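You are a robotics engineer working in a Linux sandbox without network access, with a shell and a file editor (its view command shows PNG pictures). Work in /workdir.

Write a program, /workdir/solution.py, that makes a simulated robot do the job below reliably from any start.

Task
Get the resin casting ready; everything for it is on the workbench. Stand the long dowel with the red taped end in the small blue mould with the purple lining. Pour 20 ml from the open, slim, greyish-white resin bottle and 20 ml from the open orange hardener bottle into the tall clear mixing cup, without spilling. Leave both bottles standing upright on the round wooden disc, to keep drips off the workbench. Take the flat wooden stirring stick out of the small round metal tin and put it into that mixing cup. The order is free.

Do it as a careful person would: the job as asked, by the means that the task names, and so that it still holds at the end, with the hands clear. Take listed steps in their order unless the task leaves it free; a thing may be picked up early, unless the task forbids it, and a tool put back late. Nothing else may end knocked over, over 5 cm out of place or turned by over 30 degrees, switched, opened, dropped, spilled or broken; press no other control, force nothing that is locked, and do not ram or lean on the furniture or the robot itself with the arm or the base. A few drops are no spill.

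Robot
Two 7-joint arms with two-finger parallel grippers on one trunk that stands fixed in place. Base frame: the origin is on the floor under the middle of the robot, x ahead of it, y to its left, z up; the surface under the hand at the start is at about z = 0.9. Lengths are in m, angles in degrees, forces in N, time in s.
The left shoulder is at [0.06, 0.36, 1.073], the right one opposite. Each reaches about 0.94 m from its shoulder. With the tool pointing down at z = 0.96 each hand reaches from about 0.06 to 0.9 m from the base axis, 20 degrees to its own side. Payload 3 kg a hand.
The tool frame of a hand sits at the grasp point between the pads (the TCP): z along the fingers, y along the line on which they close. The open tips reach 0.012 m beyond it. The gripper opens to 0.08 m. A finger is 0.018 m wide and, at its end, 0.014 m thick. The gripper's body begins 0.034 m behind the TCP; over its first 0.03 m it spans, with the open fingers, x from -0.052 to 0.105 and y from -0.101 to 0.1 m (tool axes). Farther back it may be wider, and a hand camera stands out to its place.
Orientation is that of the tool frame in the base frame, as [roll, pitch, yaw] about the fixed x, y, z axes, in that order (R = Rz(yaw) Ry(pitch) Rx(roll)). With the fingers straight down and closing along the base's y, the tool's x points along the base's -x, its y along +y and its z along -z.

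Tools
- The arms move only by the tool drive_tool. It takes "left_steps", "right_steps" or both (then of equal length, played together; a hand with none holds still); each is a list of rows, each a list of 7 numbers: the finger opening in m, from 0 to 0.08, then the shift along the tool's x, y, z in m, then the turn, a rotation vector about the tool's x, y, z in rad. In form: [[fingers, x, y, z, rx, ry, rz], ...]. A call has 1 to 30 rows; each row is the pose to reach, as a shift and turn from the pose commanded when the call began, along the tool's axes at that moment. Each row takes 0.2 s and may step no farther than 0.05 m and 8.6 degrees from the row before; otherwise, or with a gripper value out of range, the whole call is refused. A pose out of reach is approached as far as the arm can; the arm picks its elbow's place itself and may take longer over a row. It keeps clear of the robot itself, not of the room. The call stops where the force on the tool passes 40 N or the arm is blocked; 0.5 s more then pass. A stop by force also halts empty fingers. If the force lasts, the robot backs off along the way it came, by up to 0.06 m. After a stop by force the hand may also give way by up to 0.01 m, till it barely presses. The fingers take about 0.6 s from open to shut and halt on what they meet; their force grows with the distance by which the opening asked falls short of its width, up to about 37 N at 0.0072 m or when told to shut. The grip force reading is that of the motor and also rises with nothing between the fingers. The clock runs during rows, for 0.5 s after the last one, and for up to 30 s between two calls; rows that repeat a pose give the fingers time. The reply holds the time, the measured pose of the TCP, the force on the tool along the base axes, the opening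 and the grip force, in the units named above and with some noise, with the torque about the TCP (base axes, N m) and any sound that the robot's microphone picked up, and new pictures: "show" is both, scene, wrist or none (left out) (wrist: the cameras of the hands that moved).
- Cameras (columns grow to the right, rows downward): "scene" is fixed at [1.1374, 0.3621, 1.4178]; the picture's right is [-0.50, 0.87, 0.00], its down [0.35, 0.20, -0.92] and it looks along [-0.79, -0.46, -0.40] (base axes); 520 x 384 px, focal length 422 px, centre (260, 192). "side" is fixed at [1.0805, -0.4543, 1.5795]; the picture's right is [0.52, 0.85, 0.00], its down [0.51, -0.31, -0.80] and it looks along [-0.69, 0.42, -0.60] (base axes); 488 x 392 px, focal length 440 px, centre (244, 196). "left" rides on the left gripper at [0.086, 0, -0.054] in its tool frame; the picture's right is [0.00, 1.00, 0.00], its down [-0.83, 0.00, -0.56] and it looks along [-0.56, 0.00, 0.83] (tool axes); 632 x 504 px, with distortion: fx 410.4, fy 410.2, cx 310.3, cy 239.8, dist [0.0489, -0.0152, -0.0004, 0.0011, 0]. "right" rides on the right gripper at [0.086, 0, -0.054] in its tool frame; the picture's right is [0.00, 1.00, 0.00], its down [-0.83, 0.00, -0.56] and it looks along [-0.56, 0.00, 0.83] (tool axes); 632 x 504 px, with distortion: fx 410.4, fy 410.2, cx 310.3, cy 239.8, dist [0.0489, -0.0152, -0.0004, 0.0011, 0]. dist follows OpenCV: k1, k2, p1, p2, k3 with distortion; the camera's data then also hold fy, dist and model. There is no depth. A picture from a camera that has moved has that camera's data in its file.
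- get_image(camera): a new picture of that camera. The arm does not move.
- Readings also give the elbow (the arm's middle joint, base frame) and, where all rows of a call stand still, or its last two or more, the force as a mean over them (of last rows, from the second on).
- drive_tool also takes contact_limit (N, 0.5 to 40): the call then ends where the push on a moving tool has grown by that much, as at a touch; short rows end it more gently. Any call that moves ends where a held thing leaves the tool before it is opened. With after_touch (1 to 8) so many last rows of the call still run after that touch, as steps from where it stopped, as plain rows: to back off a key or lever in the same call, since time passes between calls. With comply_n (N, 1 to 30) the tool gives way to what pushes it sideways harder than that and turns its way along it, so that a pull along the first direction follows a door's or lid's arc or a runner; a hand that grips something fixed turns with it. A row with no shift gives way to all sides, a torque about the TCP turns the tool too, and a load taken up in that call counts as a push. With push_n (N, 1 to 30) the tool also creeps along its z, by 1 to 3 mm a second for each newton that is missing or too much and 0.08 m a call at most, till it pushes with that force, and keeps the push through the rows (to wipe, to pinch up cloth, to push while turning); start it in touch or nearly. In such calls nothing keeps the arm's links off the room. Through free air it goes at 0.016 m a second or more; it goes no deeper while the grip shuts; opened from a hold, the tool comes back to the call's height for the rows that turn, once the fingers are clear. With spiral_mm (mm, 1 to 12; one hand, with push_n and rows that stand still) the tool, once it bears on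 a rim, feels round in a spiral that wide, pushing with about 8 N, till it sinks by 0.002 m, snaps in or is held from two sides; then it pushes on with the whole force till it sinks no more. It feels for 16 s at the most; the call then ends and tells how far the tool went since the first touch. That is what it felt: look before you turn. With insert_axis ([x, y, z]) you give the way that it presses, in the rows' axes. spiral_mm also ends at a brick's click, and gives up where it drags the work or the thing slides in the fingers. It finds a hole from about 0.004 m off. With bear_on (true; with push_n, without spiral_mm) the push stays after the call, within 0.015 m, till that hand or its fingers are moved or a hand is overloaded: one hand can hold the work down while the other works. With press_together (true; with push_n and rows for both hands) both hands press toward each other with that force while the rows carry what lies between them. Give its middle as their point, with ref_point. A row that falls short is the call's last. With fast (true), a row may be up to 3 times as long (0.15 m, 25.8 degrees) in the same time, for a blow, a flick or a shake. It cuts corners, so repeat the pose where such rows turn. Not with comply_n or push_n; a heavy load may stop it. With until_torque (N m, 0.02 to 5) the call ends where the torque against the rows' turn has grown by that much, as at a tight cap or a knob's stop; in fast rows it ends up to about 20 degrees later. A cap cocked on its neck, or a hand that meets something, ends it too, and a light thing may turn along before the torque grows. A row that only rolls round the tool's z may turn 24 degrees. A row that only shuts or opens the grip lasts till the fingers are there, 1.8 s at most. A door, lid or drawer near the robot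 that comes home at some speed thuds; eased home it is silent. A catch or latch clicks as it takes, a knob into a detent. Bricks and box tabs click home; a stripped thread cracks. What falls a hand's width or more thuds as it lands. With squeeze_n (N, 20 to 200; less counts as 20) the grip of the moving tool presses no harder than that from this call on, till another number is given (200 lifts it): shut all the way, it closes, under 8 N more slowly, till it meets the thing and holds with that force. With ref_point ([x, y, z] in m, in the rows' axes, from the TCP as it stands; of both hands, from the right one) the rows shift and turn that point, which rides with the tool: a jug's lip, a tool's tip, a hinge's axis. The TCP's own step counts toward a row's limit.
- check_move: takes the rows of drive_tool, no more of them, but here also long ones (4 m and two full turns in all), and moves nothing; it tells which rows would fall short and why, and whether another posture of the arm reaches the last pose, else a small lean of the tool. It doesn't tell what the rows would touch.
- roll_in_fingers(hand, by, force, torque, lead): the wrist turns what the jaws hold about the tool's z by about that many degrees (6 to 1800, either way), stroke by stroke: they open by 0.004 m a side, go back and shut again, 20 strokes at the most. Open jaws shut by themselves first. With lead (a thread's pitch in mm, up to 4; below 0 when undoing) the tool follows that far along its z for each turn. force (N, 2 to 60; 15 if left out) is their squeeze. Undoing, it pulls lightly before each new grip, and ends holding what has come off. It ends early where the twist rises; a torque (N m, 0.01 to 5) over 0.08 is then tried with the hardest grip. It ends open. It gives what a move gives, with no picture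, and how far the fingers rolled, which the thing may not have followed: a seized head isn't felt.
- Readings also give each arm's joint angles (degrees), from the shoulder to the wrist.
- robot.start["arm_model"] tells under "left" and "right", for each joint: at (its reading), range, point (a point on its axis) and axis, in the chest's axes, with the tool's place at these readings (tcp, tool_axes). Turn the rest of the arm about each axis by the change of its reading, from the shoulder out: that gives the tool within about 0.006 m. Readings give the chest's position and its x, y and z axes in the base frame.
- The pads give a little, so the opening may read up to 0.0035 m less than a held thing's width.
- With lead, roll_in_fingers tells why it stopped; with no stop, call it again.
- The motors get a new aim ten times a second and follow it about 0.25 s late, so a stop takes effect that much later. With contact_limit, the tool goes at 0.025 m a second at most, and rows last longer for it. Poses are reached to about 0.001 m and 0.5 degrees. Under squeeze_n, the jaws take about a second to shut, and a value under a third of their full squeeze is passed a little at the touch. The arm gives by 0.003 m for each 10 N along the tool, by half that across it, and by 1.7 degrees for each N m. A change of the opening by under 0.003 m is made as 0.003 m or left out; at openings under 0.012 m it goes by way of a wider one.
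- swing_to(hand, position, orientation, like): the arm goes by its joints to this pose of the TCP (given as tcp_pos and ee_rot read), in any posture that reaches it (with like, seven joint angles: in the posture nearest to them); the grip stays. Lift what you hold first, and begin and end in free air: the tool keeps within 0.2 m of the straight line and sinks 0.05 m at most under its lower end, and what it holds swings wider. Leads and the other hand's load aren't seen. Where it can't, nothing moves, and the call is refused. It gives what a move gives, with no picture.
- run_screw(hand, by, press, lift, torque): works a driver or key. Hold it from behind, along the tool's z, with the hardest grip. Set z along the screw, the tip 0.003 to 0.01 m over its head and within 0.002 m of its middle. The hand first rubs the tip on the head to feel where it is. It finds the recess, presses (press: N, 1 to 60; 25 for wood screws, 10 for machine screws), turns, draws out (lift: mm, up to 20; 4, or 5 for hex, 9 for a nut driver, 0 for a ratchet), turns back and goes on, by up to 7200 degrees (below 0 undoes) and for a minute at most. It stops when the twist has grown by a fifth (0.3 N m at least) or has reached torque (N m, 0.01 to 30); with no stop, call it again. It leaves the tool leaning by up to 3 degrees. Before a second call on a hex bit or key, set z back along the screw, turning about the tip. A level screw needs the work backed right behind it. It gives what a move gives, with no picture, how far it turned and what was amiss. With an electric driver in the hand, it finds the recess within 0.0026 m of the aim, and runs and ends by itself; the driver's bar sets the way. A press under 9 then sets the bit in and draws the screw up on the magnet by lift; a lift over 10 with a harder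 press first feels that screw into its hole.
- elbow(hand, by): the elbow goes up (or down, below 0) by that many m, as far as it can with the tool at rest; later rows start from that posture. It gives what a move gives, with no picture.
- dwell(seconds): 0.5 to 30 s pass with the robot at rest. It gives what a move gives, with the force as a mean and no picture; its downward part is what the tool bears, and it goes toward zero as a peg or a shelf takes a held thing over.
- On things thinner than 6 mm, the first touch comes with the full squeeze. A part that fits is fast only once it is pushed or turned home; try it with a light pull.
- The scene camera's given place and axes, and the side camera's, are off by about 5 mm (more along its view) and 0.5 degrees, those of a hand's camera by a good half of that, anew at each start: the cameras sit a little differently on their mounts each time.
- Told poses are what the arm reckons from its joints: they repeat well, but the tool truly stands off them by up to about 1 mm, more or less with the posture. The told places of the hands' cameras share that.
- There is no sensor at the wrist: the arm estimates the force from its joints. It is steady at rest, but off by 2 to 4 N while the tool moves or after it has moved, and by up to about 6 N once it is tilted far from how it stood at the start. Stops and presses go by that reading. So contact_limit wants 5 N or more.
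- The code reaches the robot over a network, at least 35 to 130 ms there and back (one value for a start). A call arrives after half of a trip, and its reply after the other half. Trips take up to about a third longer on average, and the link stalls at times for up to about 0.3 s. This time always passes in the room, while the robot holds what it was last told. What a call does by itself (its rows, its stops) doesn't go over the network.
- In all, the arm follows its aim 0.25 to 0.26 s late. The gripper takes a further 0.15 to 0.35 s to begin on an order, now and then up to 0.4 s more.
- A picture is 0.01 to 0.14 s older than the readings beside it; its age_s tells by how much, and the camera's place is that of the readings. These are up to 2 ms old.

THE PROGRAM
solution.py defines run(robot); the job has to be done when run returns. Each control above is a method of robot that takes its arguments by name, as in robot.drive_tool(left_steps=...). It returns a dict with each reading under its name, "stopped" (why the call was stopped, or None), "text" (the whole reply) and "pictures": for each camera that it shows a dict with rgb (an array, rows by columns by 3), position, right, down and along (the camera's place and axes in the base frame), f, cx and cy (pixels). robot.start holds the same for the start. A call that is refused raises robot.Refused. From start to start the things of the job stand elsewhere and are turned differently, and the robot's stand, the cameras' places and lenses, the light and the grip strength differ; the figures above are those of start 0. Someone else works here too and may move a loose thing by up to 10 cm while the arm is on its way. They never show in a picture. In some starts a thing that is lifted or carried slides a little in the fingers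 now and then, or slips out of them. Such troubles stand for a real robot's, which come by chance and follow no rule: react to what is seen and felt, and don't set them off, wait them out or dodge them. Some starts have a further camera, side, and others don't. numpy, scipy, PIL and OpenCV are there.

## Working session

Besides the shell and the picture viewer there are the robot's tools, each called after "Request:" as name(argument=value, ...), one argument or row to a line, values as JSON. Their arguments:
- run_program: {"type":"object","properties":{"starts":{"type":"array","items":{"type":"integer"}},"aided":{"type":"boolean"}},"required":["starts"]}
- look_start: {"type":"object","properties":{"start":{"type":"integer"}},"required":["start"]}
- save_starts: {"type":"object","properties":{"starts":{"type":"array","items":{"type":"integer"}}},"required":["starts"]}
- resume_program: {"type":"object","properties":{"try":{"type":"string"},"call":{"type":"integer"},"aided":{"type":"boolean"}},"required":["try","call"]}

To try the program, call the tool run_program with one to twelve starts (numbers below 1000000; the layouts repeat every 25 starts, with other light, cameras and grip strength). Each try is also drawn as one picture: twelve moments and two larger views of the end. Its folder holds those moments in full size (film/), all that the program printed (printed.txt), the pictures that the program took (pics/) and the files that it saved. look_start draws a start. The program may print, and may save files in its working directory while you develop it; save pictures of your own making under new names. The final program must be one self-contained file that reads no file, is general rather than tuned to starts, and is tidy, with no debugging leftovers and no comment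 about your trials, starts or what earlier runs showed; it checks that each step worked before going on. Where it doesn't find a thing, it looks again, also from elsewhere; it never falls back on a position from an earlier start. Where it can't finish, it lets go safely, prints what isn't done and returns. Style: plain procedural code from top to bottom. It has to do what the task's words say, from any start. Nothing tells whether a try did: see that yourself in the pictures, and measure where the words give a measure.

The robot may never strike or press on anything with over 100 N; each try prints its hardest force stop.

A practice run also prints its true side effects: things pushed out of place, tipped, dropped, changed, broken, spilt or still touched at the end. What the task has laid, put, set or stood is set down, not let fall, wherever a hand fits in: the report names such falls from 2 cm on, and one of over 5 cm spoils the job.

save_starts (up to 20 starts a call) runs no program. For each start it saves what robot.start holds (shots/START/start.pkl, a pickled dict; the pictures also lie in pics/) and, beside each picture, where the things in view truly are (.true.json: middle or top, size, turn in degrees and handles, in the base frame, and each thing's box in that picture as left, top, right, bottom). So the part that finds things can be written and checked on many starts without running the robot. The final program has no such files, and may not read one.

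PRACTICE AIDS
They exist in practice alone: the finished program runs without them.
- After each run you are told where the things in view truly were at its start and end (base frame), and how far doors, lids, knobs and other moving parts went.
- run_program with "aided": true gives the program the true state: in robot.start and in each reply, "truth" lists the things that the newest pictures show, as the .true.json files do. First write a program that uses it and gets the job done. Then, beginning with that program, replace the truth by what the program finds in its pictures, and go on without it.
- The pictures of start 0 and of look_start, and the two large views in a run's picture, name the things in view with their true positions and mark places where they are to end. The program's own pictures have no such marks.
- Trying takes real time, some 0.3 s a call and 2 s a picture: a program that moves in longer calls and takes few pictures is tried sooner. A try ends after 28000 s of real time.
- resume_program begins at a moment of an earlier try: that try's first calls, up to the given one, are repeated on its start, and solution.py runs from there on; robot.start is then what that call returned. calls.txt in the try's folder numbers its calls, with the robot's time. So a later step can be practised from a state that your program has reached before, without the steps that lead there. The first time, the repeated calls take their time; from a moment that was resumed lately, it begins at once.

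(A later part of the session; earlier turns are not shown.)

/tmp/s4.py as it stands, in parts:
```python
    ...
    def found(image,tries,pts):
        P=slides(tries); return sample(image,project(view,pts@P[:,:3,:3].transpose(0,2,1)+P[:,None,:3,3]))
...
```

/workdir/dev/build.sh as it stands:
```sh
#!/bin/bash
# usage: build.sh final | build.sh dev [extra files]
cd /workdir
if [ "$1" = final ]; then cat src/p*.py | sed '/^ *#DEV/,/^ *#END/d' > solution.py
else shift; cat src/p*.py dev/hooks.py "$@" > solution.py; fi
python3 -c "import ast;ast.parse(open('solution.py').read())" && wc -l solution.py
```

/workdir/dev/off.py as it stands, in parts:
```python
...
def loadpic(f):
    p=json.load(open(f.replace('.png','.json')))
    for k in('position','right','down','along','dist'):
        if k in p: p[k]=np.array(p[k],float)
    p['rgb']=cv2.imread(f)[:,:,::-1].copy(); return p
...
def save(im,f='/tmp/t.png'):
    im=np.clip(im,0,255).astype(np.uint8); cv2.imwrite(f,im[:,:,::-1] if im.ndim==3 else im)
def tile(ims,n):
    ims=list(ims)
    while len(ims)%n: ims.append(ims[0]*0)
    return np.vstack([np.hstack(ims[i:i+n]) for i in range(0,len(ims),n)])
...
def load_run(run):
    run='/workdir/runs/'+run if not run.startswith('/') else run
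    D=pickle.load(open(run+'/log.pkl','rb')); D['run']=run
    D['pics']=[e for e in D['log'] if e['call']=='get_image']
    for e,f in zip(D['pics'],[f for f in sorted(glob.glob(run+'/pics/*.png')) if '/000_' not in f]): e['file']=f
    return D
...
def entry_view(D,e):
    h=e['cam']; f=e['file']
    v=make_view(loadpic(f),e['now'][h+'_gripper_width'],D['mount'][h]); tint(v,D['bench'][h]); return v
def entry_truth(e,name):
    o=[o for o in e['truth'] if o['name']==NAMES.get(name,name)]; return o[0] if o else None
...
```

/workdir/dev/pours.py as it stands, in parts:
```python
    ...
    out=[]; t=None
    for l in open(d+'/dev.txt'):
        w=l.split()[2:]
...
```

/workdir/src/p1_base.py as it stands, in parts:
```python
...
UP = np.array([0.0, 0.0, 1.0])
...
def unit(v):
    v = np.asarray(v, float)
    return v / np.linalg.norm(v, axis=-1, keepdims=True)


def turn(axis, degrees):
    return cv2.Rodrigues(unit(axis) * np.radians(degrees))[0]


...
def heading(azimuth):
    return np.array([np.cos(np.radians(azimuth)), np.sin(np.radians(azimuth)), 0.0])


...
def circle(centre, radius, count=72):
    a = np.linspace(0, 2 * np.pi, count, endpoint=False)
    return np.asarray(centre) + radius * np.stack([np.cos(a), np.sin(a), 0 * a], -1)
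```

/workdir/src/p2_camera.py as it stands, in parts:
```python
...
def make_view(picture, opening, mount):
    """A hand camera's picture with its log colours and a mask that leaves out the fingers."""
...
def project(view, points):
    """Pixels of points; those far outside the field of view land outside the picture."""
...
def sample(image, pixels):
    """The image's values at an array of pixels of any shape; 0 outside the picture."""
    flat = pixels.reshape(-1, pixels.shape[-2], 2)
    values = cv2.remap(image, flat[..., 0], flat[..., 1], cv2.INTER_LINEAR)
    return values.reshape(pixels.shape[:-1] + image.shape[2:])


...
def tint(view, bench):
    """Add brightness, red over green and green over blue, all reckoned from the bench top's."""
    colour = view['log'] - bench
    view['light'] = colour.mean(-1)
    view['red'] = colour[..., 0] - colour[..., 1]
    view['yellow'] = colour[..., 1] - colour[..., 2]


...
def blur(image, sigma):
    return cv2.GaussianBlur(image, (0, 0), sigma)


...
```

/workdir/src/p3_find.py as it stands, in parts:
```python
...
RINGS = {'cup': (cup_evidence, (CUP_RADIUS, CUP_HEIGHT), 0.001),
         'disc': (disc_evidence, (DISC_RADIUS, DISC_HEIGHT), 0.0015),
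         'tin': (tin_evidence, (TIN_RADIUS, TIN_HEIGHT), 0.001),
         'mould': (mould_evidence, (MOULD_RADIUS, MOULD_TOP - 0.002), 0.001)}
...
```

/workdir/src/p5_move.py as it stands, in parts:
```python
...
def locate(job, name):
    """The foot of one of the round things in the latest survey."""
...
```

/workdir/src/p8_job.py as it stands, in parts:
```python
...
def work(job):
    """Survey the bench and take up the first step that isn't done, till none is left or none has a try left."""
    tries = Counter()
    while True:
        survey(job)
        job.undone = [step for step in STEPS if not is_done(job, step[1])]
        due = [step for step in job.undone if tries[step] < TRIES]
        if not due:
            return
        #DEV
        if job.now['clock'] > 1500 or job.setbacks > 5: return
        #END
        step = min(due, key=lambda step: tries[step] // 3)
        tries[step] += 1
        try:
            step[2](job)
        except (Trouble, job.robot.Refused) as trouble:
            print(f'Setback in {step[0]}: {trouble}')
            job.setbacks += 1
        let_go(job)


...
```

Request:
resume_program(
  try="014_start56",
  call=246,
  aided=true,
)

```text
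start 56: the program ran to its end; ended at 464 s after 10 calls; force stops 0; side effects: none; picture: runs/015_start56/film.png
truly, at the start (base frame, m): taped dowel middle [0.412, 0.332, 0.903], turned -7.0 degrees; silicone mould middle [0.448, 0.153, 0.931], turned 90.0 degrees; resin bottle middle [0.399, -0.112, 0.96], turned 63.0 degrees; mixing cup middle [0.636, -0.034, 0.947], turned 24.0 degrees; round table top middle [0.45, -0.303, 0.909], turned 75.0 degrees; hardener bottle middle [0.744, -0.086, 0.96], turned 15.0 degrees; stirring stick middle [0.621, 0.281, 0.954], turned 85.0 degrees; resin box lid middle [0.474, 0.429, 1.042], turned to 36.5 degrees (shut 0.0, open 170.0); crumpled cling film middle [0.448, 0.148, 0.918]; plywood offcut middle [0.465, 0.191, 0.906], turned 94.0 degrees; putty scrap middle [0.686, -0.144, 0.901], turned 62.0 degrees; bottle cap middle [0.75, -0.25, 0.908], turned 90.0 degrees; wood splint middle [0.393, 0.084, 0.902], turned 94.0 degrees; stick tin middle [0.61, 0.27, 0.934], turned 90.0 degrees; bottle cap middle [0.75, -0.32, 0.908], turned 90.0 degrees; measuring cup middle [0.619, 0.182, 0.916], turned -120.0 degrees
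truly, at the end (base frame, m): taped dowel middle [0.412, 0.332, 0.903], turned -7.0 degrees; silicone mould middle [0.448, 0.153, 0.931], turned 90.0 degrees; resin bottle middle [0.402, -0.289, 0.978], turned 93.0 degrees; mixing cup middle [0.636, -0.034, 0.947], turned 24.0 degrees; round table top middle [0.45, -0.303, 0.909], turned 75.0 degrees; hardener bottle middle [0.497, -0.291, 0.978], turned 91.0 degrees; stirring stick middle [0.621, 0.281, 0.954], turned 85.0 degrees; putty scrap middle [0.686, -0.144, 0.901], turned 62.0 degrees; bottle cap middle [0.75, -0.25, 0.908], turned 90.0 degrees; measuring cup middle [0.625, 0.114, 0.916], turned 110.0 degrees; bottle cap middle [0.75, -0.32, 0.908], turned 90.0 degrees; measuring cup middle [0.619, 0.182, 0.916], turned -120.0 degrees; wood splint middle [0.393, 0.084, 0.902], turned 94.0 degrees; crumpled cling film middle [0.448, 0.148, 0.918]; resin box lid middle [0.474, 0.429, 1.042], turned to 36.5 degrees (shut 0.0, open 170.0); paper towel middle [0.356, 0.096, 0.896], its own corners [[0.435, -0.067, 0.9], [0.512, 0.186, 0.9], [0.273, 0.259, 0.899], [0.243, 0.008, 0.828]], 95% lying open
truly, parts that move: resin box lid turns from 0 (shut) to 170 (open) degrees: 36.5 at the start, 36.5 to 36.5 on the way, 36.5 at the end
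clock 464.0 calls 10 real 33 {} undone ['pouring 20 ml of resin an', 'pouring 20 ml of hardener', 'putting the stirring stic', 'standing the dowel in the']
```

```bash
cd /workdir && ls runs/015_start56/pics | tail -8; python3 - <<'E'
exec(open('/workdir/dev/off.py').read())
fs=sorted(glob.glob('/workdir/runs/015_start56/pics/*_right.png'))[-3:]
save(tile([loadpic(f)['rgb'] for f in fs],3))
E
```

```text
288_right.json
288_right.png
291_right.json
291_right.png
294_right.json
294_right.png
```

View /tmp/t.png

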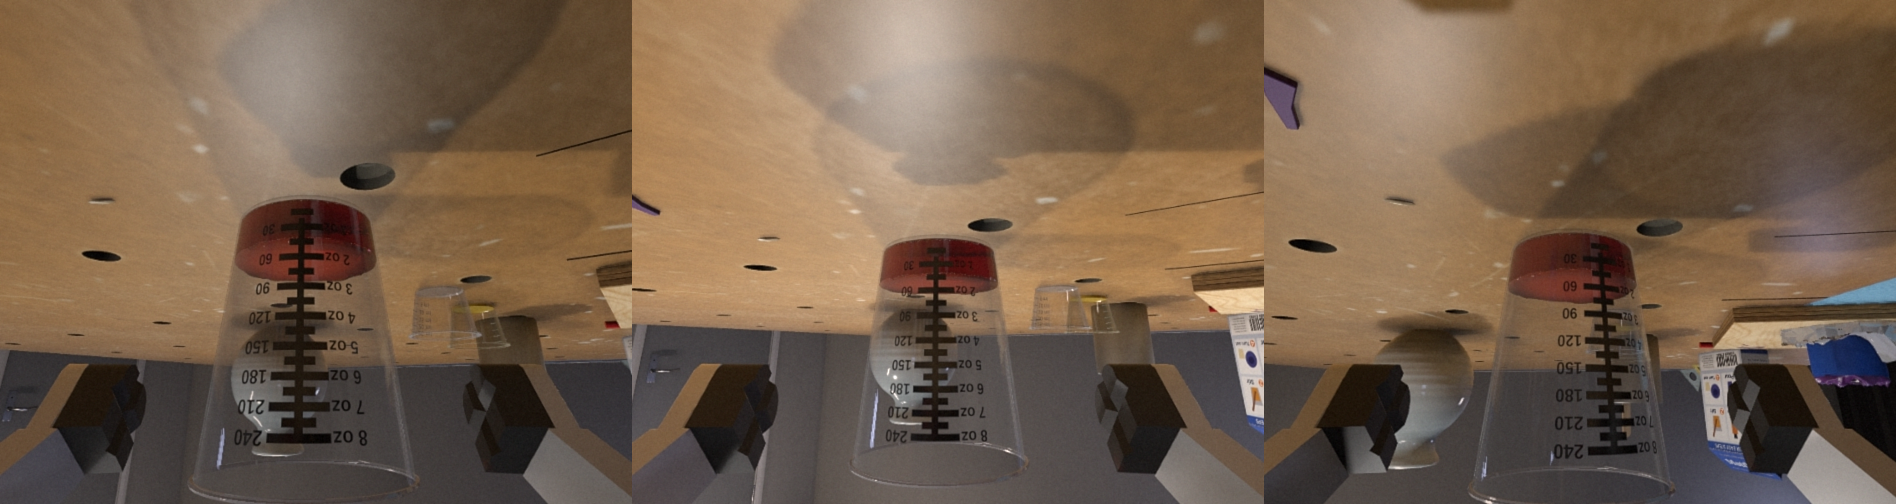

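```bash
cd /workdir && python3 - <<'E'
exec(open('/workdir/dev/off.py').read())
fs=sorted(glob.glob('/workdir/runs/015_start56/pics/*_right.png'))[-3:]
a=loadpic(fs[0])['rgb'][185:305,220:390][::-1,::-1]; b=loadpic(fs[2])['rgb'][210:330,230:400][::-1,::-1]
save(tile([cv2.resize((255*(x/255.)**0.6).astype(np.uint8),None,fx=5,fy=5,interpolation=cv2.INTER_CUBIC) for x in(a,b)],2))
E
```

```text
(no output)
```

View /tmp/t.png

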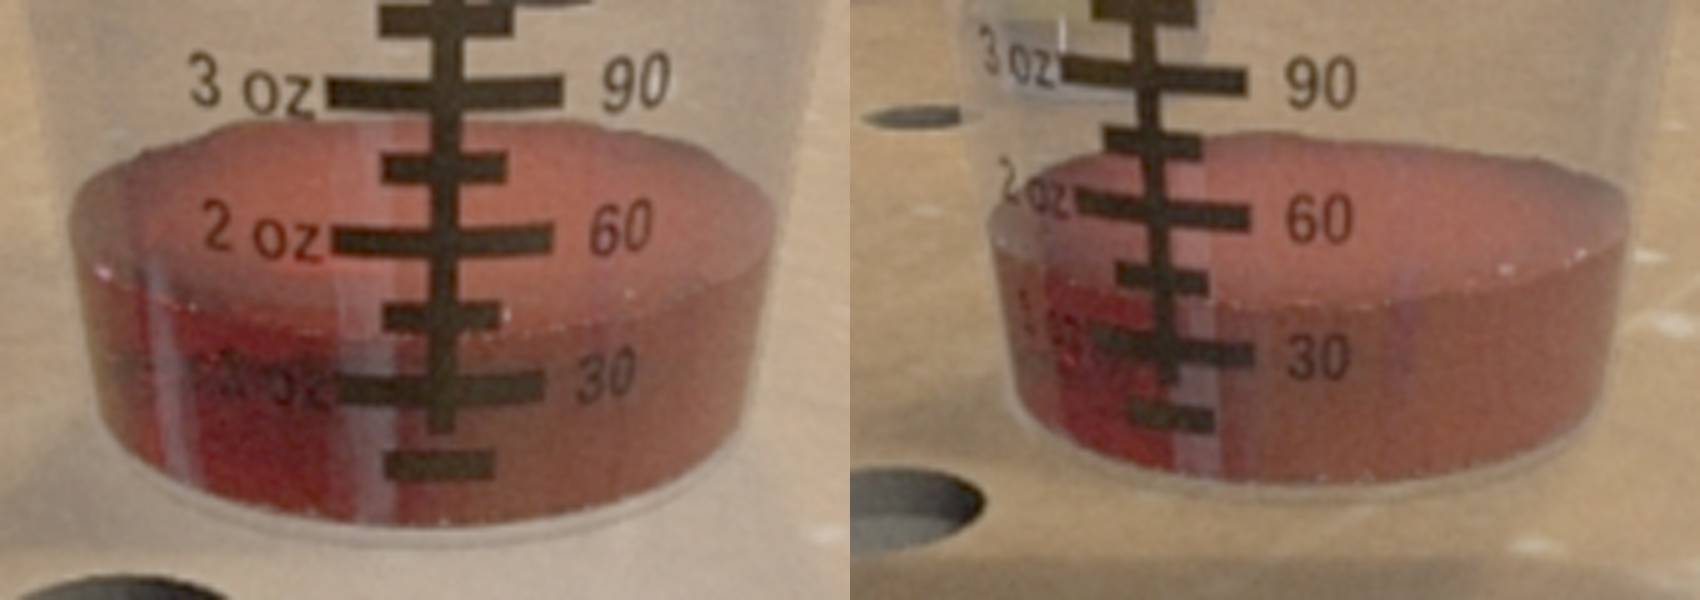

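```bash
cd /workdir && cat > /tmp/v3.py <<'E'
exec(open('/workdir/dev/off.py').read())
D=load_run('014_start56'); fs=sorted(glob.glob('/workdir/runs/015_start56/pics/*_right.png'))[-3:]
V=[make_view(loadpic(f),0.08,D['mount']['right']) for f in fs]
for v in V: tint(v,D['bench']['right'])
cup=np.array([0.636,-0.034,0.9]); E=[]
for v in V:
    m=blur(v['red']-0.7*v['yellow'],0.3); c=project(v,np.array([cup+0.009*UP]))[0]
    a=np.linspace(0,2*np.pi,180,endpoint=False); r=np.arange(5,90,0.25)
    P=(c+r[None,:,None]*np.stack([np.cos(a),np.sin(a)],-1)[:,None]).astype(np.float32)
    hull=cv2.convexHull(project(v,np.vstack([circle(cup+0.018*UP,0.0278,180),circle(cup+0.0015*UP,0.0258,180)])))
    near=np.array([[abs(cv2.pointPolygonTest(hull,(float(p[0]),float(p[1])),True))<7 for p in row] for row in P])
    g=-ndimage.gaussian_filter1d(sample(m,P),3,axis=1,order=1)*near; E.append((v,P[np.arange(180),g.argmax(1)]))
def mis(x):
    out=[]
    for k,(v,pts) in enumerate(E):
        c=cup+[x[0],x[1],0]
        hull=cv2.convexHull(project(v,np.vstack([circle(c+x[2]*UP,x[3],180),circle(c+x[4]*UP,x[5],180)]))+np.float32(x[6+2*k:8+2*k]*1000))
        out+=[cv2.pointPolygonTest(hull,(float(p[0]),float(p[1])),True) for p in pts]
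    return np.r_[out,x[6:]*1000,x[:2]*1000]
x=np.r_[0,0,0.018,0.027,0.002,0.026,np.zeros(6)]
for s in(2,0.4): x=least_squares(lambda y:mis(y-1),x+1,loss='cauchy',f_scale=s,x_scale=0.001,diff_step=5e-5).x-1
print((x*1000).round(2),np.pi*(x[2]-x[4])/3*(x[3]**2+x[3]*x[5]+x[5]**2)*1e6,np.median(np.abs(mis(x))))
v=V[0]; c=cup+[x[0],x[1],0]
# heights of the printed marks on the near wall
H=np.arange(0,0.095,0.0001); f=unit((v['eye']-c)*[1,1,0]); R=lambda h:0.027+0.0098*h/0.0945
P=np.array([c+R(h)*(turn(UP,12)@f)+h*UP for h in H]); prof=sample(v['light'],project(v,P[None]))[0]
from scipy.signal import find_peaks
print((H[find_peaks(-ndimage.gaussian_filter1d(prof,4),prominence=0.3)[0]]*1000).round(1))
E
python3 /tmp/v3.py
```

```text
[ 0.01 -0.19 18.39 27.94  2.3  25.72 -1.05 -1.41 -0.58 -0.14 -0.   -0.01] 36.43228418940371 0.40934818700604547
[13.3 24.6 35.1 41.8 45.1 54.6 63.  71.4 79.5 84.8]
```

```bash
cd /workdir && python3 - <<'E'
exec(open('/workdir/dev/off.py').read())
ims=[]
for run,tag in (('014_start56','hardener level'),('014_start56','resin level'),('014_start62','hardener level')):
    D=load_run(run); e=[e for e in D['pics'] if e['tag']==tag][0]; v=entry_view(D,e); o=entry_truth(e,tag.split()[0]); print(o)
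    ims.append(cv2.resize(v['rgb'][40:200,220:410],None,fx=3.3,fy=3.3,interpolation=cv2.INTER_CUBIC))
save(tile(ims,3))
E
```

```text
{'name': 'hardener bottle', 'centre': [0.642, -0.052, 1.076], 'size': [0.042, 0.042, 0.12], 'yaw': 50.0, 'tilt': 0, 'foot_top_z': [1.016, 1.135]}
{'name': 'resin bottle', 'centre': [0.643, -0.052, 1.077], 'size': [0.042, 0.042, 0.12], 'yaw': 37.0, 'tilt': 1, 'foot_top_z': [1.016, 1.137]}
{'name': 'hardener bottle', 'centre': [0.641, -0.097, 1.076], 'size': [0.042, 0.042, 0.12], 'yaw': 75.0, 'tilt': 0, 'foot_top_z': [1.016, 1.136]}
```

View /tmp/t.png

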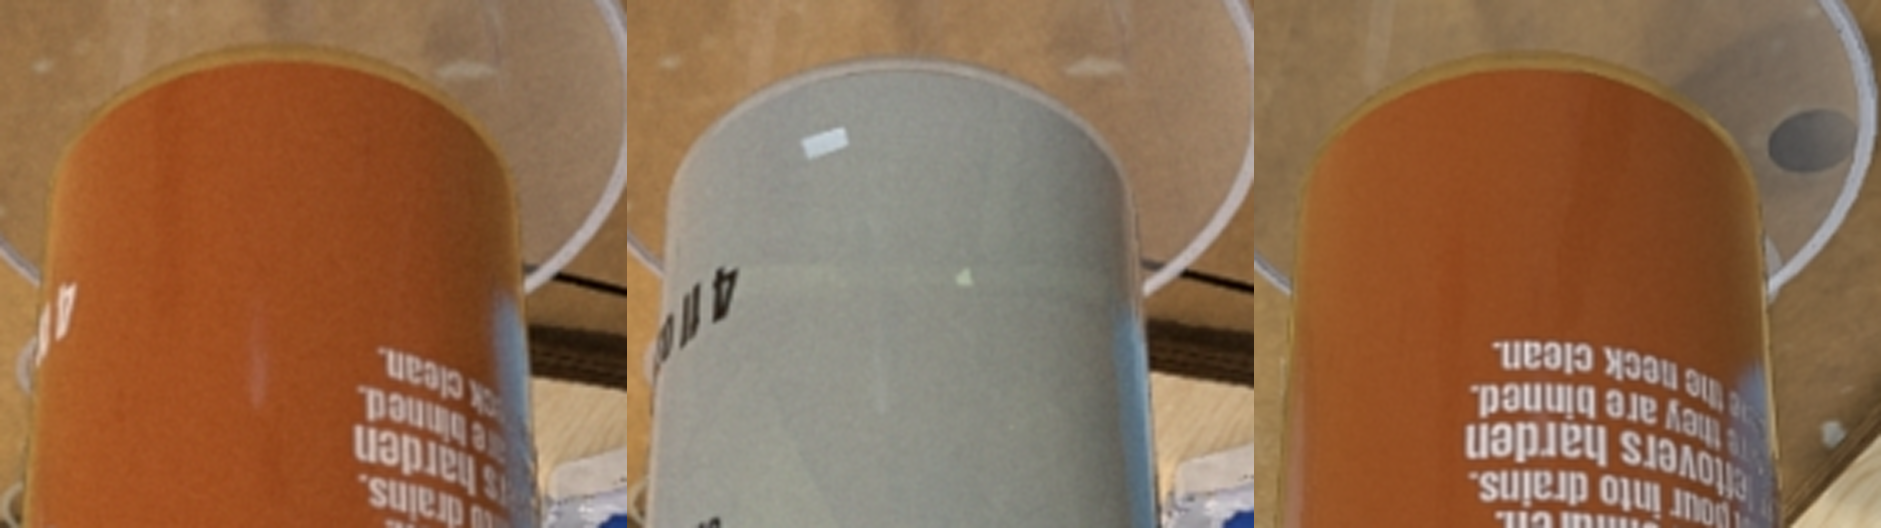

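```bash
cd /workdir; grep -H TRUTH runs/01[234]_start*/dev.txt | grep -v -E 'TRUTH (paint|measuring|bottle cap)' | sed 's#runs/##;s#/dev.txt##' | cut -c1-150 | head -50
```

```text
012_start31:[301 614s] TRUTH wood splint [0.393, 0.084, 0.902] -> [0.396, 0.082, 0.904] tilt 17 tag survey
```

```bash
cd /workdir && cat > dev/x4.py <<'E'

# emulate things moved after the survey: the program believes them to be somewhere else
_survey, _find_stick, _find_dowel = survey, find_stick, find_dowel
FAKE = {'n': 0, 'tin': np.zeros(3), 'dowel': np.zeros(3)}
SEQ = [['resin'], ['cup', 'disc'], ['hardener'], [], ['tin'], ['cup'], ['dowel'], ['mould']]
def survey(job):
    _survey(job)
    rng = np.random.default_rng(int(job.now['clock'] * 1000))
    FAKE['tin'] = FAKE['dowel'] = np.zeros(3)
    names = SEQ[FAKE['n']] if FAKE['n'] < len(SEQ) else []
    FAKE['n'] += 1
    for name in names:
        if name == 'dowel':
            tip, end, _ = _find_dowel(job.views); pts = np.linspace(tip, end, 20); r = 0.02
        else:
            pts = locate(job, name)[None]; r = RINGS[name][1][0] + 0.015 if name in RINGS else 0.04
        mine = (cKDTree(pts[:, :2]).query(job.clutter[:, :2])[0] < r) & (name not in ('dowel', 'disc'))
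        rest = cKDTree(job.clutter[~mine][:, :2])
        tries = [rng.uniform(0.02, 0.1) * heading(rng.uniform(0, 360)) for _ in range(200)]
        d = max(tries, key=lambda d: min(rest.query((pts + d)[:, :2])[0].min(), r + 0.01) - (pts + d)[:, 0].min().__lt__(0.33))
        job.clutter[mine] += d
        FAKE[name] = d
        if name != 'dowel': job.found[name] = job.seen[name] = pts[0] + d
        print('FAKE', name, (d * 1000).round()[:2])
def find_stick(views, tin):
    f, w, s = _find_stick(views, tin - FAKE['tin']); return f + FAKE['tin'], w, s
def find_dowel(views):
    a, b, s = _find_dowel(views); return a + FAKE['dowel'], b + FAKE['dowel'], s
E
sed -i "s/job.now\['clock'\] > 1500 or job.setbacks > 5/job.now['clock'] > 2200 or job.setbacks > 8/" src/p8_job.py; dev/build.sh dev dev/x4.py
```

```text
1815 solution.py
```

Request:
run_program(
  starts=[63,64,75,77,78,83],
  aided=true,
)

```text
start 63: the program ran to its end; ended at 1458 s after 894 calls; force stops 0; side effects: none; picture: runs/016_start63/film.png
truly, at the start (base frame, m): taped dowel middle [0.327, 0.476, 0.903], turned -4.0 degrees; silicone mould middle [0.397, 0.104, 0.931], turned 90.0 degrees; resin bottle middle [0.465, -0.177, 0.96], turned -128.0 degrees; mixing cup middle [0.737, -0.038, 0.947], turned -70.0 degrees; round table top middle [0.386, -0.384, 0.909], turned -122.0 degrees; hardener bottle middle [0.62, -0.269, 0.96], turned -35.0 degrees; stirring stick middle [0.571, 0.231, 0.954], turned 85.0 degrees; resin box lid middle [0.424, 0.379, 1.042], turned to 36.5 degrees (shut 0.0, open 170.0); resin box middle [0.423, 0.38, 0.963], turned 60.0 degrees; stick tin middle [0.56, 0.22, 0.934], turned 90.0 degrees; crumpled cling film middle [0.398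, 0.099, 0.918]; plywood offcut middle [0.414, 0.141, 0.906], turned 94.0 degrees; measuring cup middle [0.568, 0.132, 0.916], turned -120.0 degrees
truly, at the end (base frame, m): taped dowel middle [0.341, 0.069, 1.011], turned 30.0 degrees; silicone mould middle [0.397, 0.104, 0.931], turned 90.0 degrees; resin bottle middle [0.347, -0.359, 0.978], turned -107.0 degrees; mixing cup middle [0.737, -0.038, 0.947], turned -70.0 degrees; round table top middle [0.386, -0.384, 0.909], turned -122.0 degrees; hardener bottle middle [0.409, -0.344, 0.978], turned 48.0 degrees; stirring stick middle [0.75, -0.042, 0.958], turned -18.0 degrees; resin box lid middle [0.424, 0.379, 1.042], turned to 36.5 degrees (shut 0.0, open 170.0); sheathing tape middle [0.43, -0.6, 0.93], turned 90.0 degrees; resin box middle [0.423, 0.38, 0.963], turned 60.0 degrees; tape scrap middle [0.355, 0.621, 0.911], turned 26.0 degrees; paint stand middle [0.409, 0.636, 0.925], turned 24.0 degrees; paint stand middle [0.259, 0.688, 0.925], turned 82.0 degrees
truly, parts that move: resin box lid turns from 0 (shut) to 170 (open) degrees: 36.5 at the start, 36.5 to 36.5 on the way, 36.5 at the end
FAKE resin [-82. -15.]
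Setback in pouring 20 ml of resin and standing its bottle on the disc: the resin bottle is no longer where it was
FAKE cup [  9. -45.]
FAKE disc [-11.  28.]
FAKE hardener [17. 29.]
Setback in pouring 20 ml of hardener and standing its bottle on the disc: the hardener bottle is no longer where it was
FAKE tin [-40.  49.]
Setback in putting the stirring stick into the mixing cup: the tin is no longer where it was
FAKE cup [-20. -18.]
FAKE dowel [-53. -13.]
Setback in standing the dowel in the mould: there is no clear way to take the dowel
FAKE mould [ 41. -90.]
clock 1457.5 calls 894 real 4216 {'resin': 19.6, 'hardener': 19.4} undone []

start 64: the program ran to its end; ended at 1320 s after 801 calls; force stops 0; side effects: resin box lid was changed; picture: runs/016_start64/film.png
truly, at the start (base frame, m): taped dowel middle [0.443, 0.496, 0.903], turned -160.0 degrees; silicone mould middle [0.397, 0.104, 0.931], turned 90.0 degrees; resin bottle middle [0.53, -0.015, 0.96], turned 177.0 degrees; mixing cup middle [0.663, -0.102, 0.947], turned -64.0 degrees; round table top middle [0.362, -0.366, 0.909], turned -42.0 degrees; hardener bottle middle [0.682, 0.037, 0.96], turned 162.0 degrees; stirring stick middle [0.571, 0.231, 0.954], turned 85.0 degrees; resin box lid middle [0.424, 0.379, 1.042], turned to 36.5 degrees (shut 0.0, open 170.0); stick tin middle [0.56, 0.22, 0.934], turned 90.0 degrees; resin box middle [0.423, 0.38, 0.963], turned 60.0 degrees; putty plug middle [0.77, 0.145, 1.007], turned 90.0 degrees; measuring cup middle [0.568, 0.132, 0.916], turned -120.0 degrees; putty scrap middle [0.636, -0.194, 0.901], turned 62.0 degrees; plywood offcut middle [0.414, 0.141, 0.906], turned 94.0 degrees; measuring cup middle [0.574,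 0.064, 0.916], turned 110.0 degrees; vase middle [0.77, 0.145, 0.96], turned 90.0 degrees
truly, at the end (base frame, m): taped dowel middle [0.333, 0.103, 1.011], turned 0.0 degrees; silicone mould middle [0.399, 0.104, 0.931], turned 90.0 degrees; resin bottle middle [0.315, -0.38, 0.978], turned -3.0 degrees; mixing cup middle [0.663, -0.102, 0.947], turned -64.0 degrees; round table top middle [0.362, -0.366, 0.909], turned -42.0 degrees; hardener bottle middle [0.405, -0.342, 0.978], turned -78.0 degrees; stirring stick middle [0.664, -0.102, 0.961], turned -44.0 degrees; resin box lid middle [0.421, 0.38, 1.038], turned to 27.4 degrees (shut 0.0, open 170.0); sheathing tape middle [0.43, -0.6, 0.93], turned 90.0 degrees; resin box middle [0.422, 0.379, 0.963], turned 61.0 degrees; tape scrap middle [0.355, 0.621, 0.911], turned 26.0 degrees; paint stand middle [0.409, 0.636, 0.925], turned 24.0 degrees; paint stand middle [0.259, 0.688, 0.925], turned 82.0 degrees
truly, parts that move: resin box lid turns from 0 (shut) to 170 (open) degrees: 36.5 at the start, 27.4 to 36.5 on the way, 27.4 at the end
FAKE resin [-16.  26.]
Setback in pouring 20 ml of resin and standing its bottle on the disc: the resin bottle is no longer where it was
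FAKE cup [-74. -12.]
FAKE disc [63. -3.]
FAKE hardener [ 3. 53.]
Setback in pouring 20 ml of hardener and standing its bottle on the disc: the hardener bottle is no longer where it was
FAKE tin [30.  7.]
Setback in putting the stirring stick into the mixing cup: the tin is no longer where it was
FAKE cup [-25.  69.]
FAKE dowel [94. 16.]
Setback in standing the dowel in the mould: the dowel is no longer where it was
FAKE mould [71. 68.]
clock 1319.5 calls 801 real 3554 {'resin': 19.4, 'hardener': 20.4} undone []

start 75: the program ran to its end; ended at 1245 s after 797 calls; force stops 0; side effects: none; picture: runs/016_start75/film.png
truly, at the start (base frame, m): taped dowel middle [0.362, 0.282, 0.903], turned -7.0 degrees; silicone mould middle [0.398, 0.103, 0.931], turned 90.0 degrees; resin bottle middle [0.436, -0.185, 0.96], turned 2.0 degrees; mixing cup middle [0.623, -0.085, 0.947], turned 90.0 degrees; round table top middle [0.4, -0.337, 0.909], turned -4.0 degrees; hardener bottle middle [0.629, -0.399, 0.96], turned -150.0 degrees; stirring stick middle [0.571, 0.231, 0.954], turned 85.0 degrees; bottle cap middle [0.7, -0.3, 0.908], turned 90.0 degrees; putty scrap middle [0.636, -0.194, 0.901], turned 62.0 degrees; bottle cap middle [0.7, -0.37, 0.908], turned 90.0 degrees; resin box lid middle [0.424, 0.379, 1.042], turned to 36.5 degrees (shut 0.0, open 170.0); masking tape middle [0.65, -0.5, 0.917], turned 90.0 degrees; crumpled cling film middle [0.398, 0.098, 0.918]; stick tin middle [0.56, 0.22, 0.934], turned 90.0 degrees; plywood offcut middle [0.415, 0.141, 0.906], turned 94.0 degrees; measuring cup middle [0.569, 0.132, 0.916], turned -120.0 degrees
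truly, at the end (base frame, m): taped dowel middle [0.339, 0.14, 1.01], turned -30.0 degrees; silicone mould middle [0.397, 0.103, 0.931], turned 90.0 degrees; resin bottle middle [0.36, -0.311, 0.978], turned 62.0 degrees; mixing cup middle [0.623, -0.085, 0.947], turned 90.0 degrees; round table top middle [0.4, -0.337, 0.909], turned -4.0 degrees; hardener bottle middle [0.443, -0.312, 0.978], turned 62.0 degrees; stirring stick middle [0.624, -0.084, 0.961], turned 114.0 degrees; resin box lid middle [0.424, 0.379, 1.042], turned to 36.5 degrees (shut 0.0, open 170.0); sheathing tape middle [0.43, -0.6, 0.93], turned 90.0 degrees; resin box middle [0.423, 0.379, 0.963], turned 60.0 degrees; tape scrap middle [0.355, 0.621, 0.911], turned 26.0 degrees; paint stand middle [0.409, 0.636, 0.925], turned 24.0 degrees; paint stand middle [0.259, 0.688, 0.925], turned 82.0 degrees
truly, parts that move: resin box lid turns from 0 (shut) to 170 (open) degrees: 36.5 at the start, 36.5 to 36.5 on the way, 36.5 at the end
FAKE resin [-77. -23.]
Setback in pouring 20 ml of resin and standing its bottle on the disc: the resin bottle is no longer where it was
FAKE cup [-21. -54.]
FAKE disc [-46. -13.]
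FAKE hardener [-46.  59.]
Setback in pouring 20 ml of hardener and standing its bottle on the disc: the hardener bottle is no longer where it was
FAKE tin [71.  6.]
Setback in putting the stirring stick into the mixing cup: the tin is no longer where it was
FAKE cup [81. 35.]
solution.py:1777: RuntimeWarning: invalid value encountered in arcsin
  return f"{c.round(1)} elev {np.degrees(np.arcsin(pose[2, 2])):.0f}/{o['tilt']} az {bearing(pose[:3, 2]):.0f}/{o['yaw']}"
FAKE dowel [92. 12.]
Setback in standing the dowel in the mould: the dowel is no longer where it was
FAKE mould [-12.  91.]
clock 1244.6 calls 797 real 3358 {'resin': 19.9, 'hardener': 20.4} undone []

start 77: the program ran to its end; ended at 1482 s after 931 calls; force stops 0; side effects: none; picture: runs/016_start77/film.png
truly, at the start (base frame, m): taped dowel middle [0.341, 0.451, 0.903], turned -153.0 degrees; silicone mould middle [0.398, 0.053, 0.931], turned 90.0 degrees; resin bottle middle [0.39, -0.2, 0.96], turned -14.0 degrees; mixing cup middle [0.59, -0.132, 0.947], turned -138.0 degrees; round table top middle [0.459, -0.443, 0.909], turned -94.0 degrees; hardener bottle middle [0.811, -0.186, 0.96], turned 7.0 degrees; stirring stick middle [0.571, 0.181, 0.954], turned 85.0 degrees; resin box lid middle [0.424, 0.329, 1.042], turned to 36.5 degrees (shut 0.0, open 170.0); stick tin middle [0.56, 0.17, 0.934], turned 90.0 degrees; resin box middle [0.423, 0.329, 0.963], turned 60.0 degrees; putty scrap middle [0.636, -0.244, 0.901], turned 62.0 degrees; measuring cup middle [0.569, 0.082, 0.916], turned -120.0 degrees; plywood offcut middle [0.415, 0.091, 0.906], turned 94.0 degrees; crumpled cling film middle [0.398, 0.048, 0.918]; putty plug middle [0.771, 0.095, 1.007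], turned 90.0 degrees; bottle cap middle [0.7, -0.35, 0.908], turned 90.0 degrees
truly, at the end (base frame, m): taped dowel middle [0.334, 0.055, 1.005], turned 0.0 degrees; silicone mould middle [0.412, 0.055, 0.931], turned 93.0 degrees; resin bottle middle [0.417, -0.42, 0.978], turned 72.0 degrees; mixing cup middle [0.59, -0.132, 0.947], turned -138.0 degrees; round table top middle [0.459, -0.443, 0.909], turned -94.0 degrees; hardener bottle middle [0.502, -0.418, 0.978], turned 91.0 degrees; stirring stick middle [0.592, -0.13, 0.961], turned -115.0 degrees; resin box lid middle [0.424, 0.329, 1.042], turned to 36.5 degrees (shut 0.0, open 170.0); sheathing tape middle [0.43, -0.65, 0.93], turned 90.0 degrees; paint stand middle [0.409, 0.586, 0.925], turned 24.0 degrees; tape scrap middle [0.355, 0.571, 0.911], turned 26.0 degrees; paint stand middle [0.378, 0.67, 0.924], turned 102.0 degrees; paint stand middle [0.259, 0.638, 0.925], turned 82.0 degrees; resin box middle [0.423, 0.329, 0.963], turned 60.0 degrees
truly, parts that move: resin box lid turns from 0 (shut) to 170 (open) degrees: 36.5 at the start, 36.5 to 36.5 on the way, 36.5 at the end
FAKE resin [68. 73.]
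Setback in pouring 20 ml of resin and standing its bottle on the disc: the resin bottle is no longer where it was
FAKE cup [ -5. -76.]
FAKE disc [-26.  17.]
Setback in pouring 20 ml of resin and standing its bottle on the disc: the resin could not be measured out
FAKE hardener [-30.   5.]
FAKE tin [ 18. -30.]
Setback in putting the stirring stick into the mixing cup: the tin is no longer where it was
FAKE cup [-32.  35.]
FAKE dowel [ 11. -67.]
Setback in standing the dowel in the mould: the dowel is no longer where it was
FAKE mould [ 65. -66.]
Setback in standing the dowel in the mould: there is no clear way to take the dowel
clock 1482.0 calls 931 real 4135 {'resin': 19.9, 'hardener': 21.1} undone []

start 78: the program ran to its end; ended at 1350 s after 826 calls; force stops 0; side effects: none; picture: runs/016_start78/film.png
truly, at the start (base frame, m): taped dowel middle [0.507, 0.319, 0.903], turned -91.0 degrees; silicone mould middle [0.397, 0.054, 0.931], turned 90.0 degrees; resin bottle middle [0.489, -0.223, 0.96], turned -160.0 degrees; mixing cup middle [0.717, -0.12, 0.947], turned 100.0 degrees; round table top middle [0.373, -0.419, 0.909], turned 42.0 degrees; hardener bottle middle [0.603, -0.372, 0.96], turned 99.0 degrees; stirring stick middle [0.571, 0.181, 0.954], turned 85.0 degrees; resin box lid middle [0.424, 0.329, 1.042], turned to 36.5 degrees (shut 0.0, open 170.0); stick tin middle [0.56, 0.17, 0.934], turned 90.0 degrees; crumpled cling film middle [0.398, 0.049, 0.918]; plywood offcut middle [0.414, 0.091, 0.906], turned 94.0 degrees; measuring cup middle [0.568, 0.082, 0.916], turned -120.0 degrees; resin box middle [0.423, 0.33, 0.963], turned 60.0 degrees; measuring cup middle [0.574, 0.014, 0.916], turned 110.0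 degrees; putty plug middle [0.77, 0.095, 1.007], turned 90.0 degrees; putty scrap middle [0.636, -0.244, 0.901], turned 62.0 degrees
truly, at the end (base frame, m): taped dowel middle [0.348, 0.004, 1.009], turned 44.0 degrees; silicone mould middle [0.397, 0.054, 0.931], turned 90.0 degrees; resin bottle middle [0.34, -0.382, 0.978], turned -122.0 degrees; mixing cup middle [0.717, -0.12, 0.947], turned 100.0 degrees; round table top middle [0.373, -0.419, 0.909], turned 42.0 degrees; hardener bottle middle [0.42, -0.405, 0.978], turned -81.0 degrees; stirring stick middle [0.718, -0.119, 0.961], turned 118.0 degrees; resin box lid middle [0.424, 0.329, 1.042], turned to 36.5 degrees (shut 0.0, open 170.0); sheathing tape middle [0.43, -0.65, 0.93], turned 90.0 degrees; paint stand middle [0.409, 0.586, 0.925], turned 24.0 degrees; tape scrap middle [0.355, 0.571, 0.911], turned 26.0 degrees; paint stand middle [0.377, 0.67, 0.924], turned 102.0 degrees; paint stand middle [0.259, 0.638, 0.925], turned 82.0 degrees; resin box middle [0.423, 0.33, 0.963], turned 60.0 degrees
truly, parts that move: resin box lid turns from 0 (shut) to 170 (open) degrees: 36.5 at the start, 36.5 to 36.5 on the way, 36.5 at the end
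FAKE resin [-28.  -7.]
Setback in pouring 20 ml of resin and standing its bottle on the disc: the resin bottle is no longer where it was
FAKE cup [  4. -45.]
FAKE disc [ 43. -22.]
FAKE hardener [-69.  46.]
Setback in pouring 20 ml of hardener and standing its bottle on the disc: the hardener bottle is no longer where it was
FAKE tin [ -8. -32.]
Setback in putting the stirring stick into the mixing cup: the tin is no longer where it was
FAKE cup [  2. -27.]
Setback in putting the stirring stick into the mixing cup: there is no clear way to put the stick into the cup
FAKE dowel [24. 93.]
FAKE mould [ 6. 98.]
clock 1349.9 calls 826 real 3523 {'resin': 21.1, 'hardener': 19.1} undone []

start 83: the program ran to its end; ended at 1205 s after 789 calls; force stops 0; side effects: none; picture: runs/016_start83/film.png
truly, at the start (base frame, m): taped dowel middle [0.412, 0.282, 0.903], turned -7.0 degrees; silicone mould middle [0.448, 0.103, 0.931], turned 90.0 degrees; resin bottle middle [0.672, -0.254, 0.96], turned 173.0 degrees; mixing cup middle [0.615, -0.093, 0.947], turned 80.0 degrees; round table top middle [0.476, -0.361, 0.909], turned 135.0 degrees; hardener bottle middle [0.682, -0.369, 0.96], turned 70.0 degrees; stirring stick middle [0.621, 0.231, 0.954], turned 85.0 degrees; resin box lid middle [0.474, 0.379, 1.042], turned to 36.5 degrees (shut 0.0, open 170.0); crumpled cling film middle [0.448, 0.098, 0.918]; stick tin middle [0.61, 0.22, 0.934], turned 90.0 degrees; masking tape middle [0.7, -0.5, 0.917], turned 90.0 degrees; plywood offcut middle [0.465, 0.141, 0.906], turned 94.0 degrees; measuring cup middle [0.619, 0.132, 0.916], turned -120.0 degrees; bottle cap middle [0.75, -0.37, 0.908], turned 90.0 degrees; measuring cup middle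 [0.625, 0.064, 0.916], turned 110.0 degrees; bottle cap middle [0.75, -0.3, 0.908], turned 90.0 degrees
truly, at the end (base frame, m): taped dowel middle [0.405, 0.147, 1.011], turned -44.0 degrees; silicone mould middle [0.455, 0.101, 0.931], turned 91.0 degrees; resin bottle middle [0.442, -0.328, 0.978], turned -97.0 degrees; mixing cup middle [0.615, -0.093, 0.947], turned 80.0 degrees; round table top middle [0.476, -0.361, 0.909], turned 135.0 degrees; hardener bottle middle [0.501, -0.404, 0.978], turned -139.0 degrees; stirring stick middle [0.616, -0.092, 0.961], turned 98.0 degrees; resin box lid middle [0.474, 0.379, 1.042], turned to 36.5 degrees (shut 0.0, open 170.0); sheathing tape middle [0.48, -0.6, 0.93], turned 90.0 degrees; resin box middle [0.473, 0.379, 0.963], turned 60.0 degrees; tape scrap middle [0.405, 0.621, 0.911], turned 26.0 degrees; paint stand middle [0.459, 0.636, 0.925], turned 24.0 degrees; paint stand middle [0.309, 0.688, 0.925], turned 82.0 degrees
truly, parts that move: resin box lid turns from 0 (shut) to 170 (open) degrees: 36.5 at the start, 36.5 to 36.5 on the way, 36.5 at the end
FAKE resin [-31.  17.]
Setback in pouring 20 ml of resin and standing its bottle on the disc: the resin bottle is no longer where it was
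FAKE cup [ 47. -35.]
FAKE disc [-37. -31.]
FAKE hardener [-73. -17.]
Setback in pouring 20 ml of hardener and standing its bottle on the disc: the hardener bottle is no longer where it was
FAKE tin [-75.  15.]
Setback in putting the stirring stick into the mixing cup: the tin is no longer where it was
FAKE cup [ 16. -53.]
FAKE dowel [74. 16.]
Setback in standing the dowel in the mould: the dowel is no longer where it was
FAKE mould [-11. -98.]
clock 1205.2 calls 789 real 3431 {'resin': 20.6, 'hardener': 20.1} undone []
```

```bash
cd /workdir; S='locate|on disc|calib|TRUTH (paint|meas|bottle)|stick in tin|touch|match|hold|level|dip'; echo 64; grep -n -A40 'FAKE dowel' runs/016_start64/dev.txt | grep -v -E "$S" | cut -d- -f2- | cut -c1-190; echo 77;  grep -A60 'FAKE dowel' runs/016_start77/dev.txt | grep -v -E "$S" | cut -c1-190
```

```text
64
163:[636 1044s] FAKE dowel [94. 16.]
[636 1044s] dowel 0.75 [ -0.5 -18.7 -93.3] elev 0/0 az 21/-160.0
[636 1044s] takes 172 [(0.84, ('left', (145, -13, 180)))] direct 4
[636 1044s] choose take the dowel 4 [(0.77, ('left', (145, -13, 180)))]
[640 1069s] near dowel 0.09
[640 1069s] Setback in standing the dowel in the mould: the dowel is no longer where it was
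[706 1158s] FAKE mould [71. 68.]
[706 1158s] dowel 0.85 [-0.5 -0.7 -0. ] elev 0/0 az 21/-160.0
[706 1158s] takes 71 [(0.62, ('left', (205, -13, 180)))] direct 4
[706 1158s] choose take the dowel 4 [(0.62, ('left', (205, -13, 180)))]
[710 1175s] near dowel 0.89
[713 1180s] gap 0.0052
[715 1185s] choose put the dowel into the mould 14 [(0.81, -150)]
[716 1192s] choose look at the mould 46 [(0.93, (105, 80))]
[722 1205s] watch mould [0.3988 0.103  0.9   ] 0.78 [ 1.8 -1. ]
[722 1205s] in hand 0.93 slid 0.0015 error [ 1.1 -0.9 -0. ] elev 70/70 az -150/30.0 [ 0.7 -0.9  1.5] elev 70/70 az -150/30.0
[723 1207s] choose put the dowel into the mould 14 [(0.8, -180)]
[724 1209s] choose look at the mould 57 [(0.94, (120, 66))]
[730 1220s] watch mould [0.3988 0.102  0.9   ] 0.71 [ 1.8 -2. ]
[730 1220s] in hand 0.91 slid 0.0026 error [-0.1  1.   0.4] elev 70/70 az -180/1.0 [-1.1  1.  -0.2] elev 69/70 az -180/1.0
77
[694 1102s] FAKE dowel [ 11. -67.]
[694 1102s] dowel 0.82 [ -0.5 -64.9  18.8] elev 0/0 az 26/-153.0
[694 1102s] takes 40 [(0.41, ('right', (70, 13, 180)))] direct 4
[694 1102s] choose take the dowel 4 [(0.28, ('right', (55, 0, 0)))]
[698 1130s] near dowel 0.16
[698 1130s] Setback in standing the dowel in the mould: the dowel is no longer where it was
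[764 1216s] FAKE mould [ 65. -66.]
[764 1216s] dowel 0.85 [-0.5 -0.1 -0.1] elev 0/0 az 27/-153.0
[764 1216s] takes 0 [] direct 0
[764 1216s] choose take the dowel 0 []
[764 1216s] Setback in standing the dowel in the mould: there is no clear way to take the dowel
[828 1306s] dowel 0.88 [-0.5 -0.4 -0.6] elev 0/0 az 27/-153.0
[828 1306s] takes 7 [(0.12, ('left', (55, -26, 180)))] direct 4
[828 1306s] choose take the dowel 4 [(0.12, ('left', (55, -26, 180)))]
[832 1329s] near dowel 0.91
[835 1334s] gap 0.0055
[837 1339s] choose put the dowel into the mould 7 [(0.62, -150)]
[838 1346s] choose look at the mould 57 [(0.94, (120, 66))]
[844 1357s] watch mould [0.398 0.053 0.9  ] 0.78 [0. 0.]
[844 1357s] in hand 0.73 slid 0.0052 error [ 0.9 -2.1 -1. ] elev 70/70 az -150/31.0 [ 1.6 -2.1  4. ] elev 69/70 az -150/31.0
[845 1358s] choose put the dowel into the mould 12 [(0.76, 165)]
[846 1362s] choose look at the mould 44 [(0.92, (120, 65))]
[852 1372s] watch mould [0.398 0.054 0.9  ] 0.76 [0. 1.]
[852 1372s] in hand 0.91 slid 0.0061 error [ 0.  -0.7  3.6] elev 70/71 az 165/-14.0 [ 0.7 -0.7 -2.2] elev 69/71 az 165/-14.0
[853 1374s] choose put the dowel into the mould 12 [(0.6, -180)]
[854 1376s] choose look at the mould 53 [(0.91, (135, 80))]
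[860 1387s] watch mould [0.398 0.054 0.9  ] 0.82 [0. 1.]
[860 1387s] in hand 0.5 slid 0.0018 error [ 2.2 -0.  -1.5] elev 70/72 az -180/-1.0 [ 0.2 -0.   0.4] elev 71/72 az -180/-1.0
[931 1482s] dowel in mould 0.94 [-1.4  0.   7.1] elev 42/41 az 180/0.0
[931 1482s] clock 1482.0 calls 931 real 4135 {'resin': 19.9, 'hardener': 21.1} undone []
```

```bash
cd /workdir && python3 - <<'E'
exec(open('/workdir/dev/off.py').read())
D=load_run('016_start64'); last=None
for e in D['pics']:
    o=entry_truth(e,'resin box lid')
    if o and o['centre']!=last: print(e['n'],e['tag'],o); last=o['centre']
    elif o: ok=e['n']
    if o and o['centre']==[0.424,0.379,1.042]: okk=e['n']
print(okk)
E
grep -B22 'could not be measured' runs/016_start77/dev.txt | grep -v -E 'touch|hold' | cut -c1-120; grep -B12 'no clear way' runs/016_start78/dev.txt | grep -v -E 'touch|hold|locate|on disc' | cut -c1-170
```

```text
6 survey {'name': 'resin box lid', 'centre': [0.424, 0.379, 1.042], 'handles': [[0.414, 0.385, 1.053]], 'moves': 'turns', 'axis': [0.5, 0.87, 0.0], 'pivot': [0.443, 0.368, 1.027], 'now': 36.5, 'shut_open': [0.0, 170.0]}
720 dowel over {'name': 'resin box lid', 'centre': [0.421, 0.38, 1.038], 'handles': [[0.41, 0.386, 1.047]], 'moves': 'turns', 'axis': [0.48, 0.88, 0.0], 'pivot': [0.442, 0.368, 1.027], 'now': 27.4, 'shut_open': [0.0, 170.0]}
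710
[181 308s] choose pour the resin 36 [(0.45, (50, 0))]
[184 313s] match [0.0, 0.0, 0.0, 0.0, 0.0, 0.0] 0.73 0.73
[184 313s] cup 1.06 [1.1 0.7]
[184 313s] level 44.8 score 0.61 rival 0.58
[185 315s] choose pour the resin 36 [(0.43, (40, 0))]
[188 320s] match [-0.0, -0.0, 0.0, -0.1, -0.1, -0.0] 0.74 0.74
[188 320s] cup 1.08 [1.1 0.7]
[188 320s] level 51.6 score 0.4 rival 0.37
[189 323s] choose stand the resin on the disc 9 [(0.67, (105, 0))]
[192 328s] match [0.0, -0.0, -0.0, 0.0, 0.1, 0.0] 0.71 0.71
[192 328s] disc 0.0 [-25.6  17.4]
[193 332s] choose look at the disc 71 [(0.95, (75, 65))]
[199 345s] watch disc [ 0.4584 -0.4411  0.9   ] 0.83 [-0.6  1.9]
[200 346s] choose stand the resin on the disc 10 [(0.66, (120, 0))]
[203 350s] match [-0.0, 0.0, 0.0, 0.1, 0.0, 0.0] 0.81 0.82
[203 350s] disc 0.78 [-0.6  1.9]
[208 364s] Setback in pouring 20 ml of resin and standing its bottle on the disc: the resin could not be measured out
[567 919s] stick in tin 0.76 {'centre': [0.571, 0.181, 0.954], 'yaw': 85.0, 'tilt': 63, 'foot_top_z': [0.904, 1.005]}
[567 919s] stick 0.76 [0.2 0.  2.4] elev 59/63 az 86/85.0
[567 919s] takes 20 [(0.76, ('left', (-16, 90)))] direct 4
[567 919s] choose take the stick 4 [(0.18, ('left', (-32, 90)))]
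[571 946s] near tin 0.8 [0. 0. 0.] [0. 1.]
[574 951s] gap 0.0015
[576 955s] choose put the stick into the cup 1 [(0.18, 0)]
[579 961s] stick in hand 0.82 7 [ 1.1 -4.5  1.5] elev 90/90 az -90/94.0 [1.1 2.1 0.9] elev 83/90 az 90/94.0
[579 961s] choose put the stick into the cup 0 []
[583 975s] Setback in putting the stirring stick into the mixing cup: there is no clear way to put the stick into the cup
```

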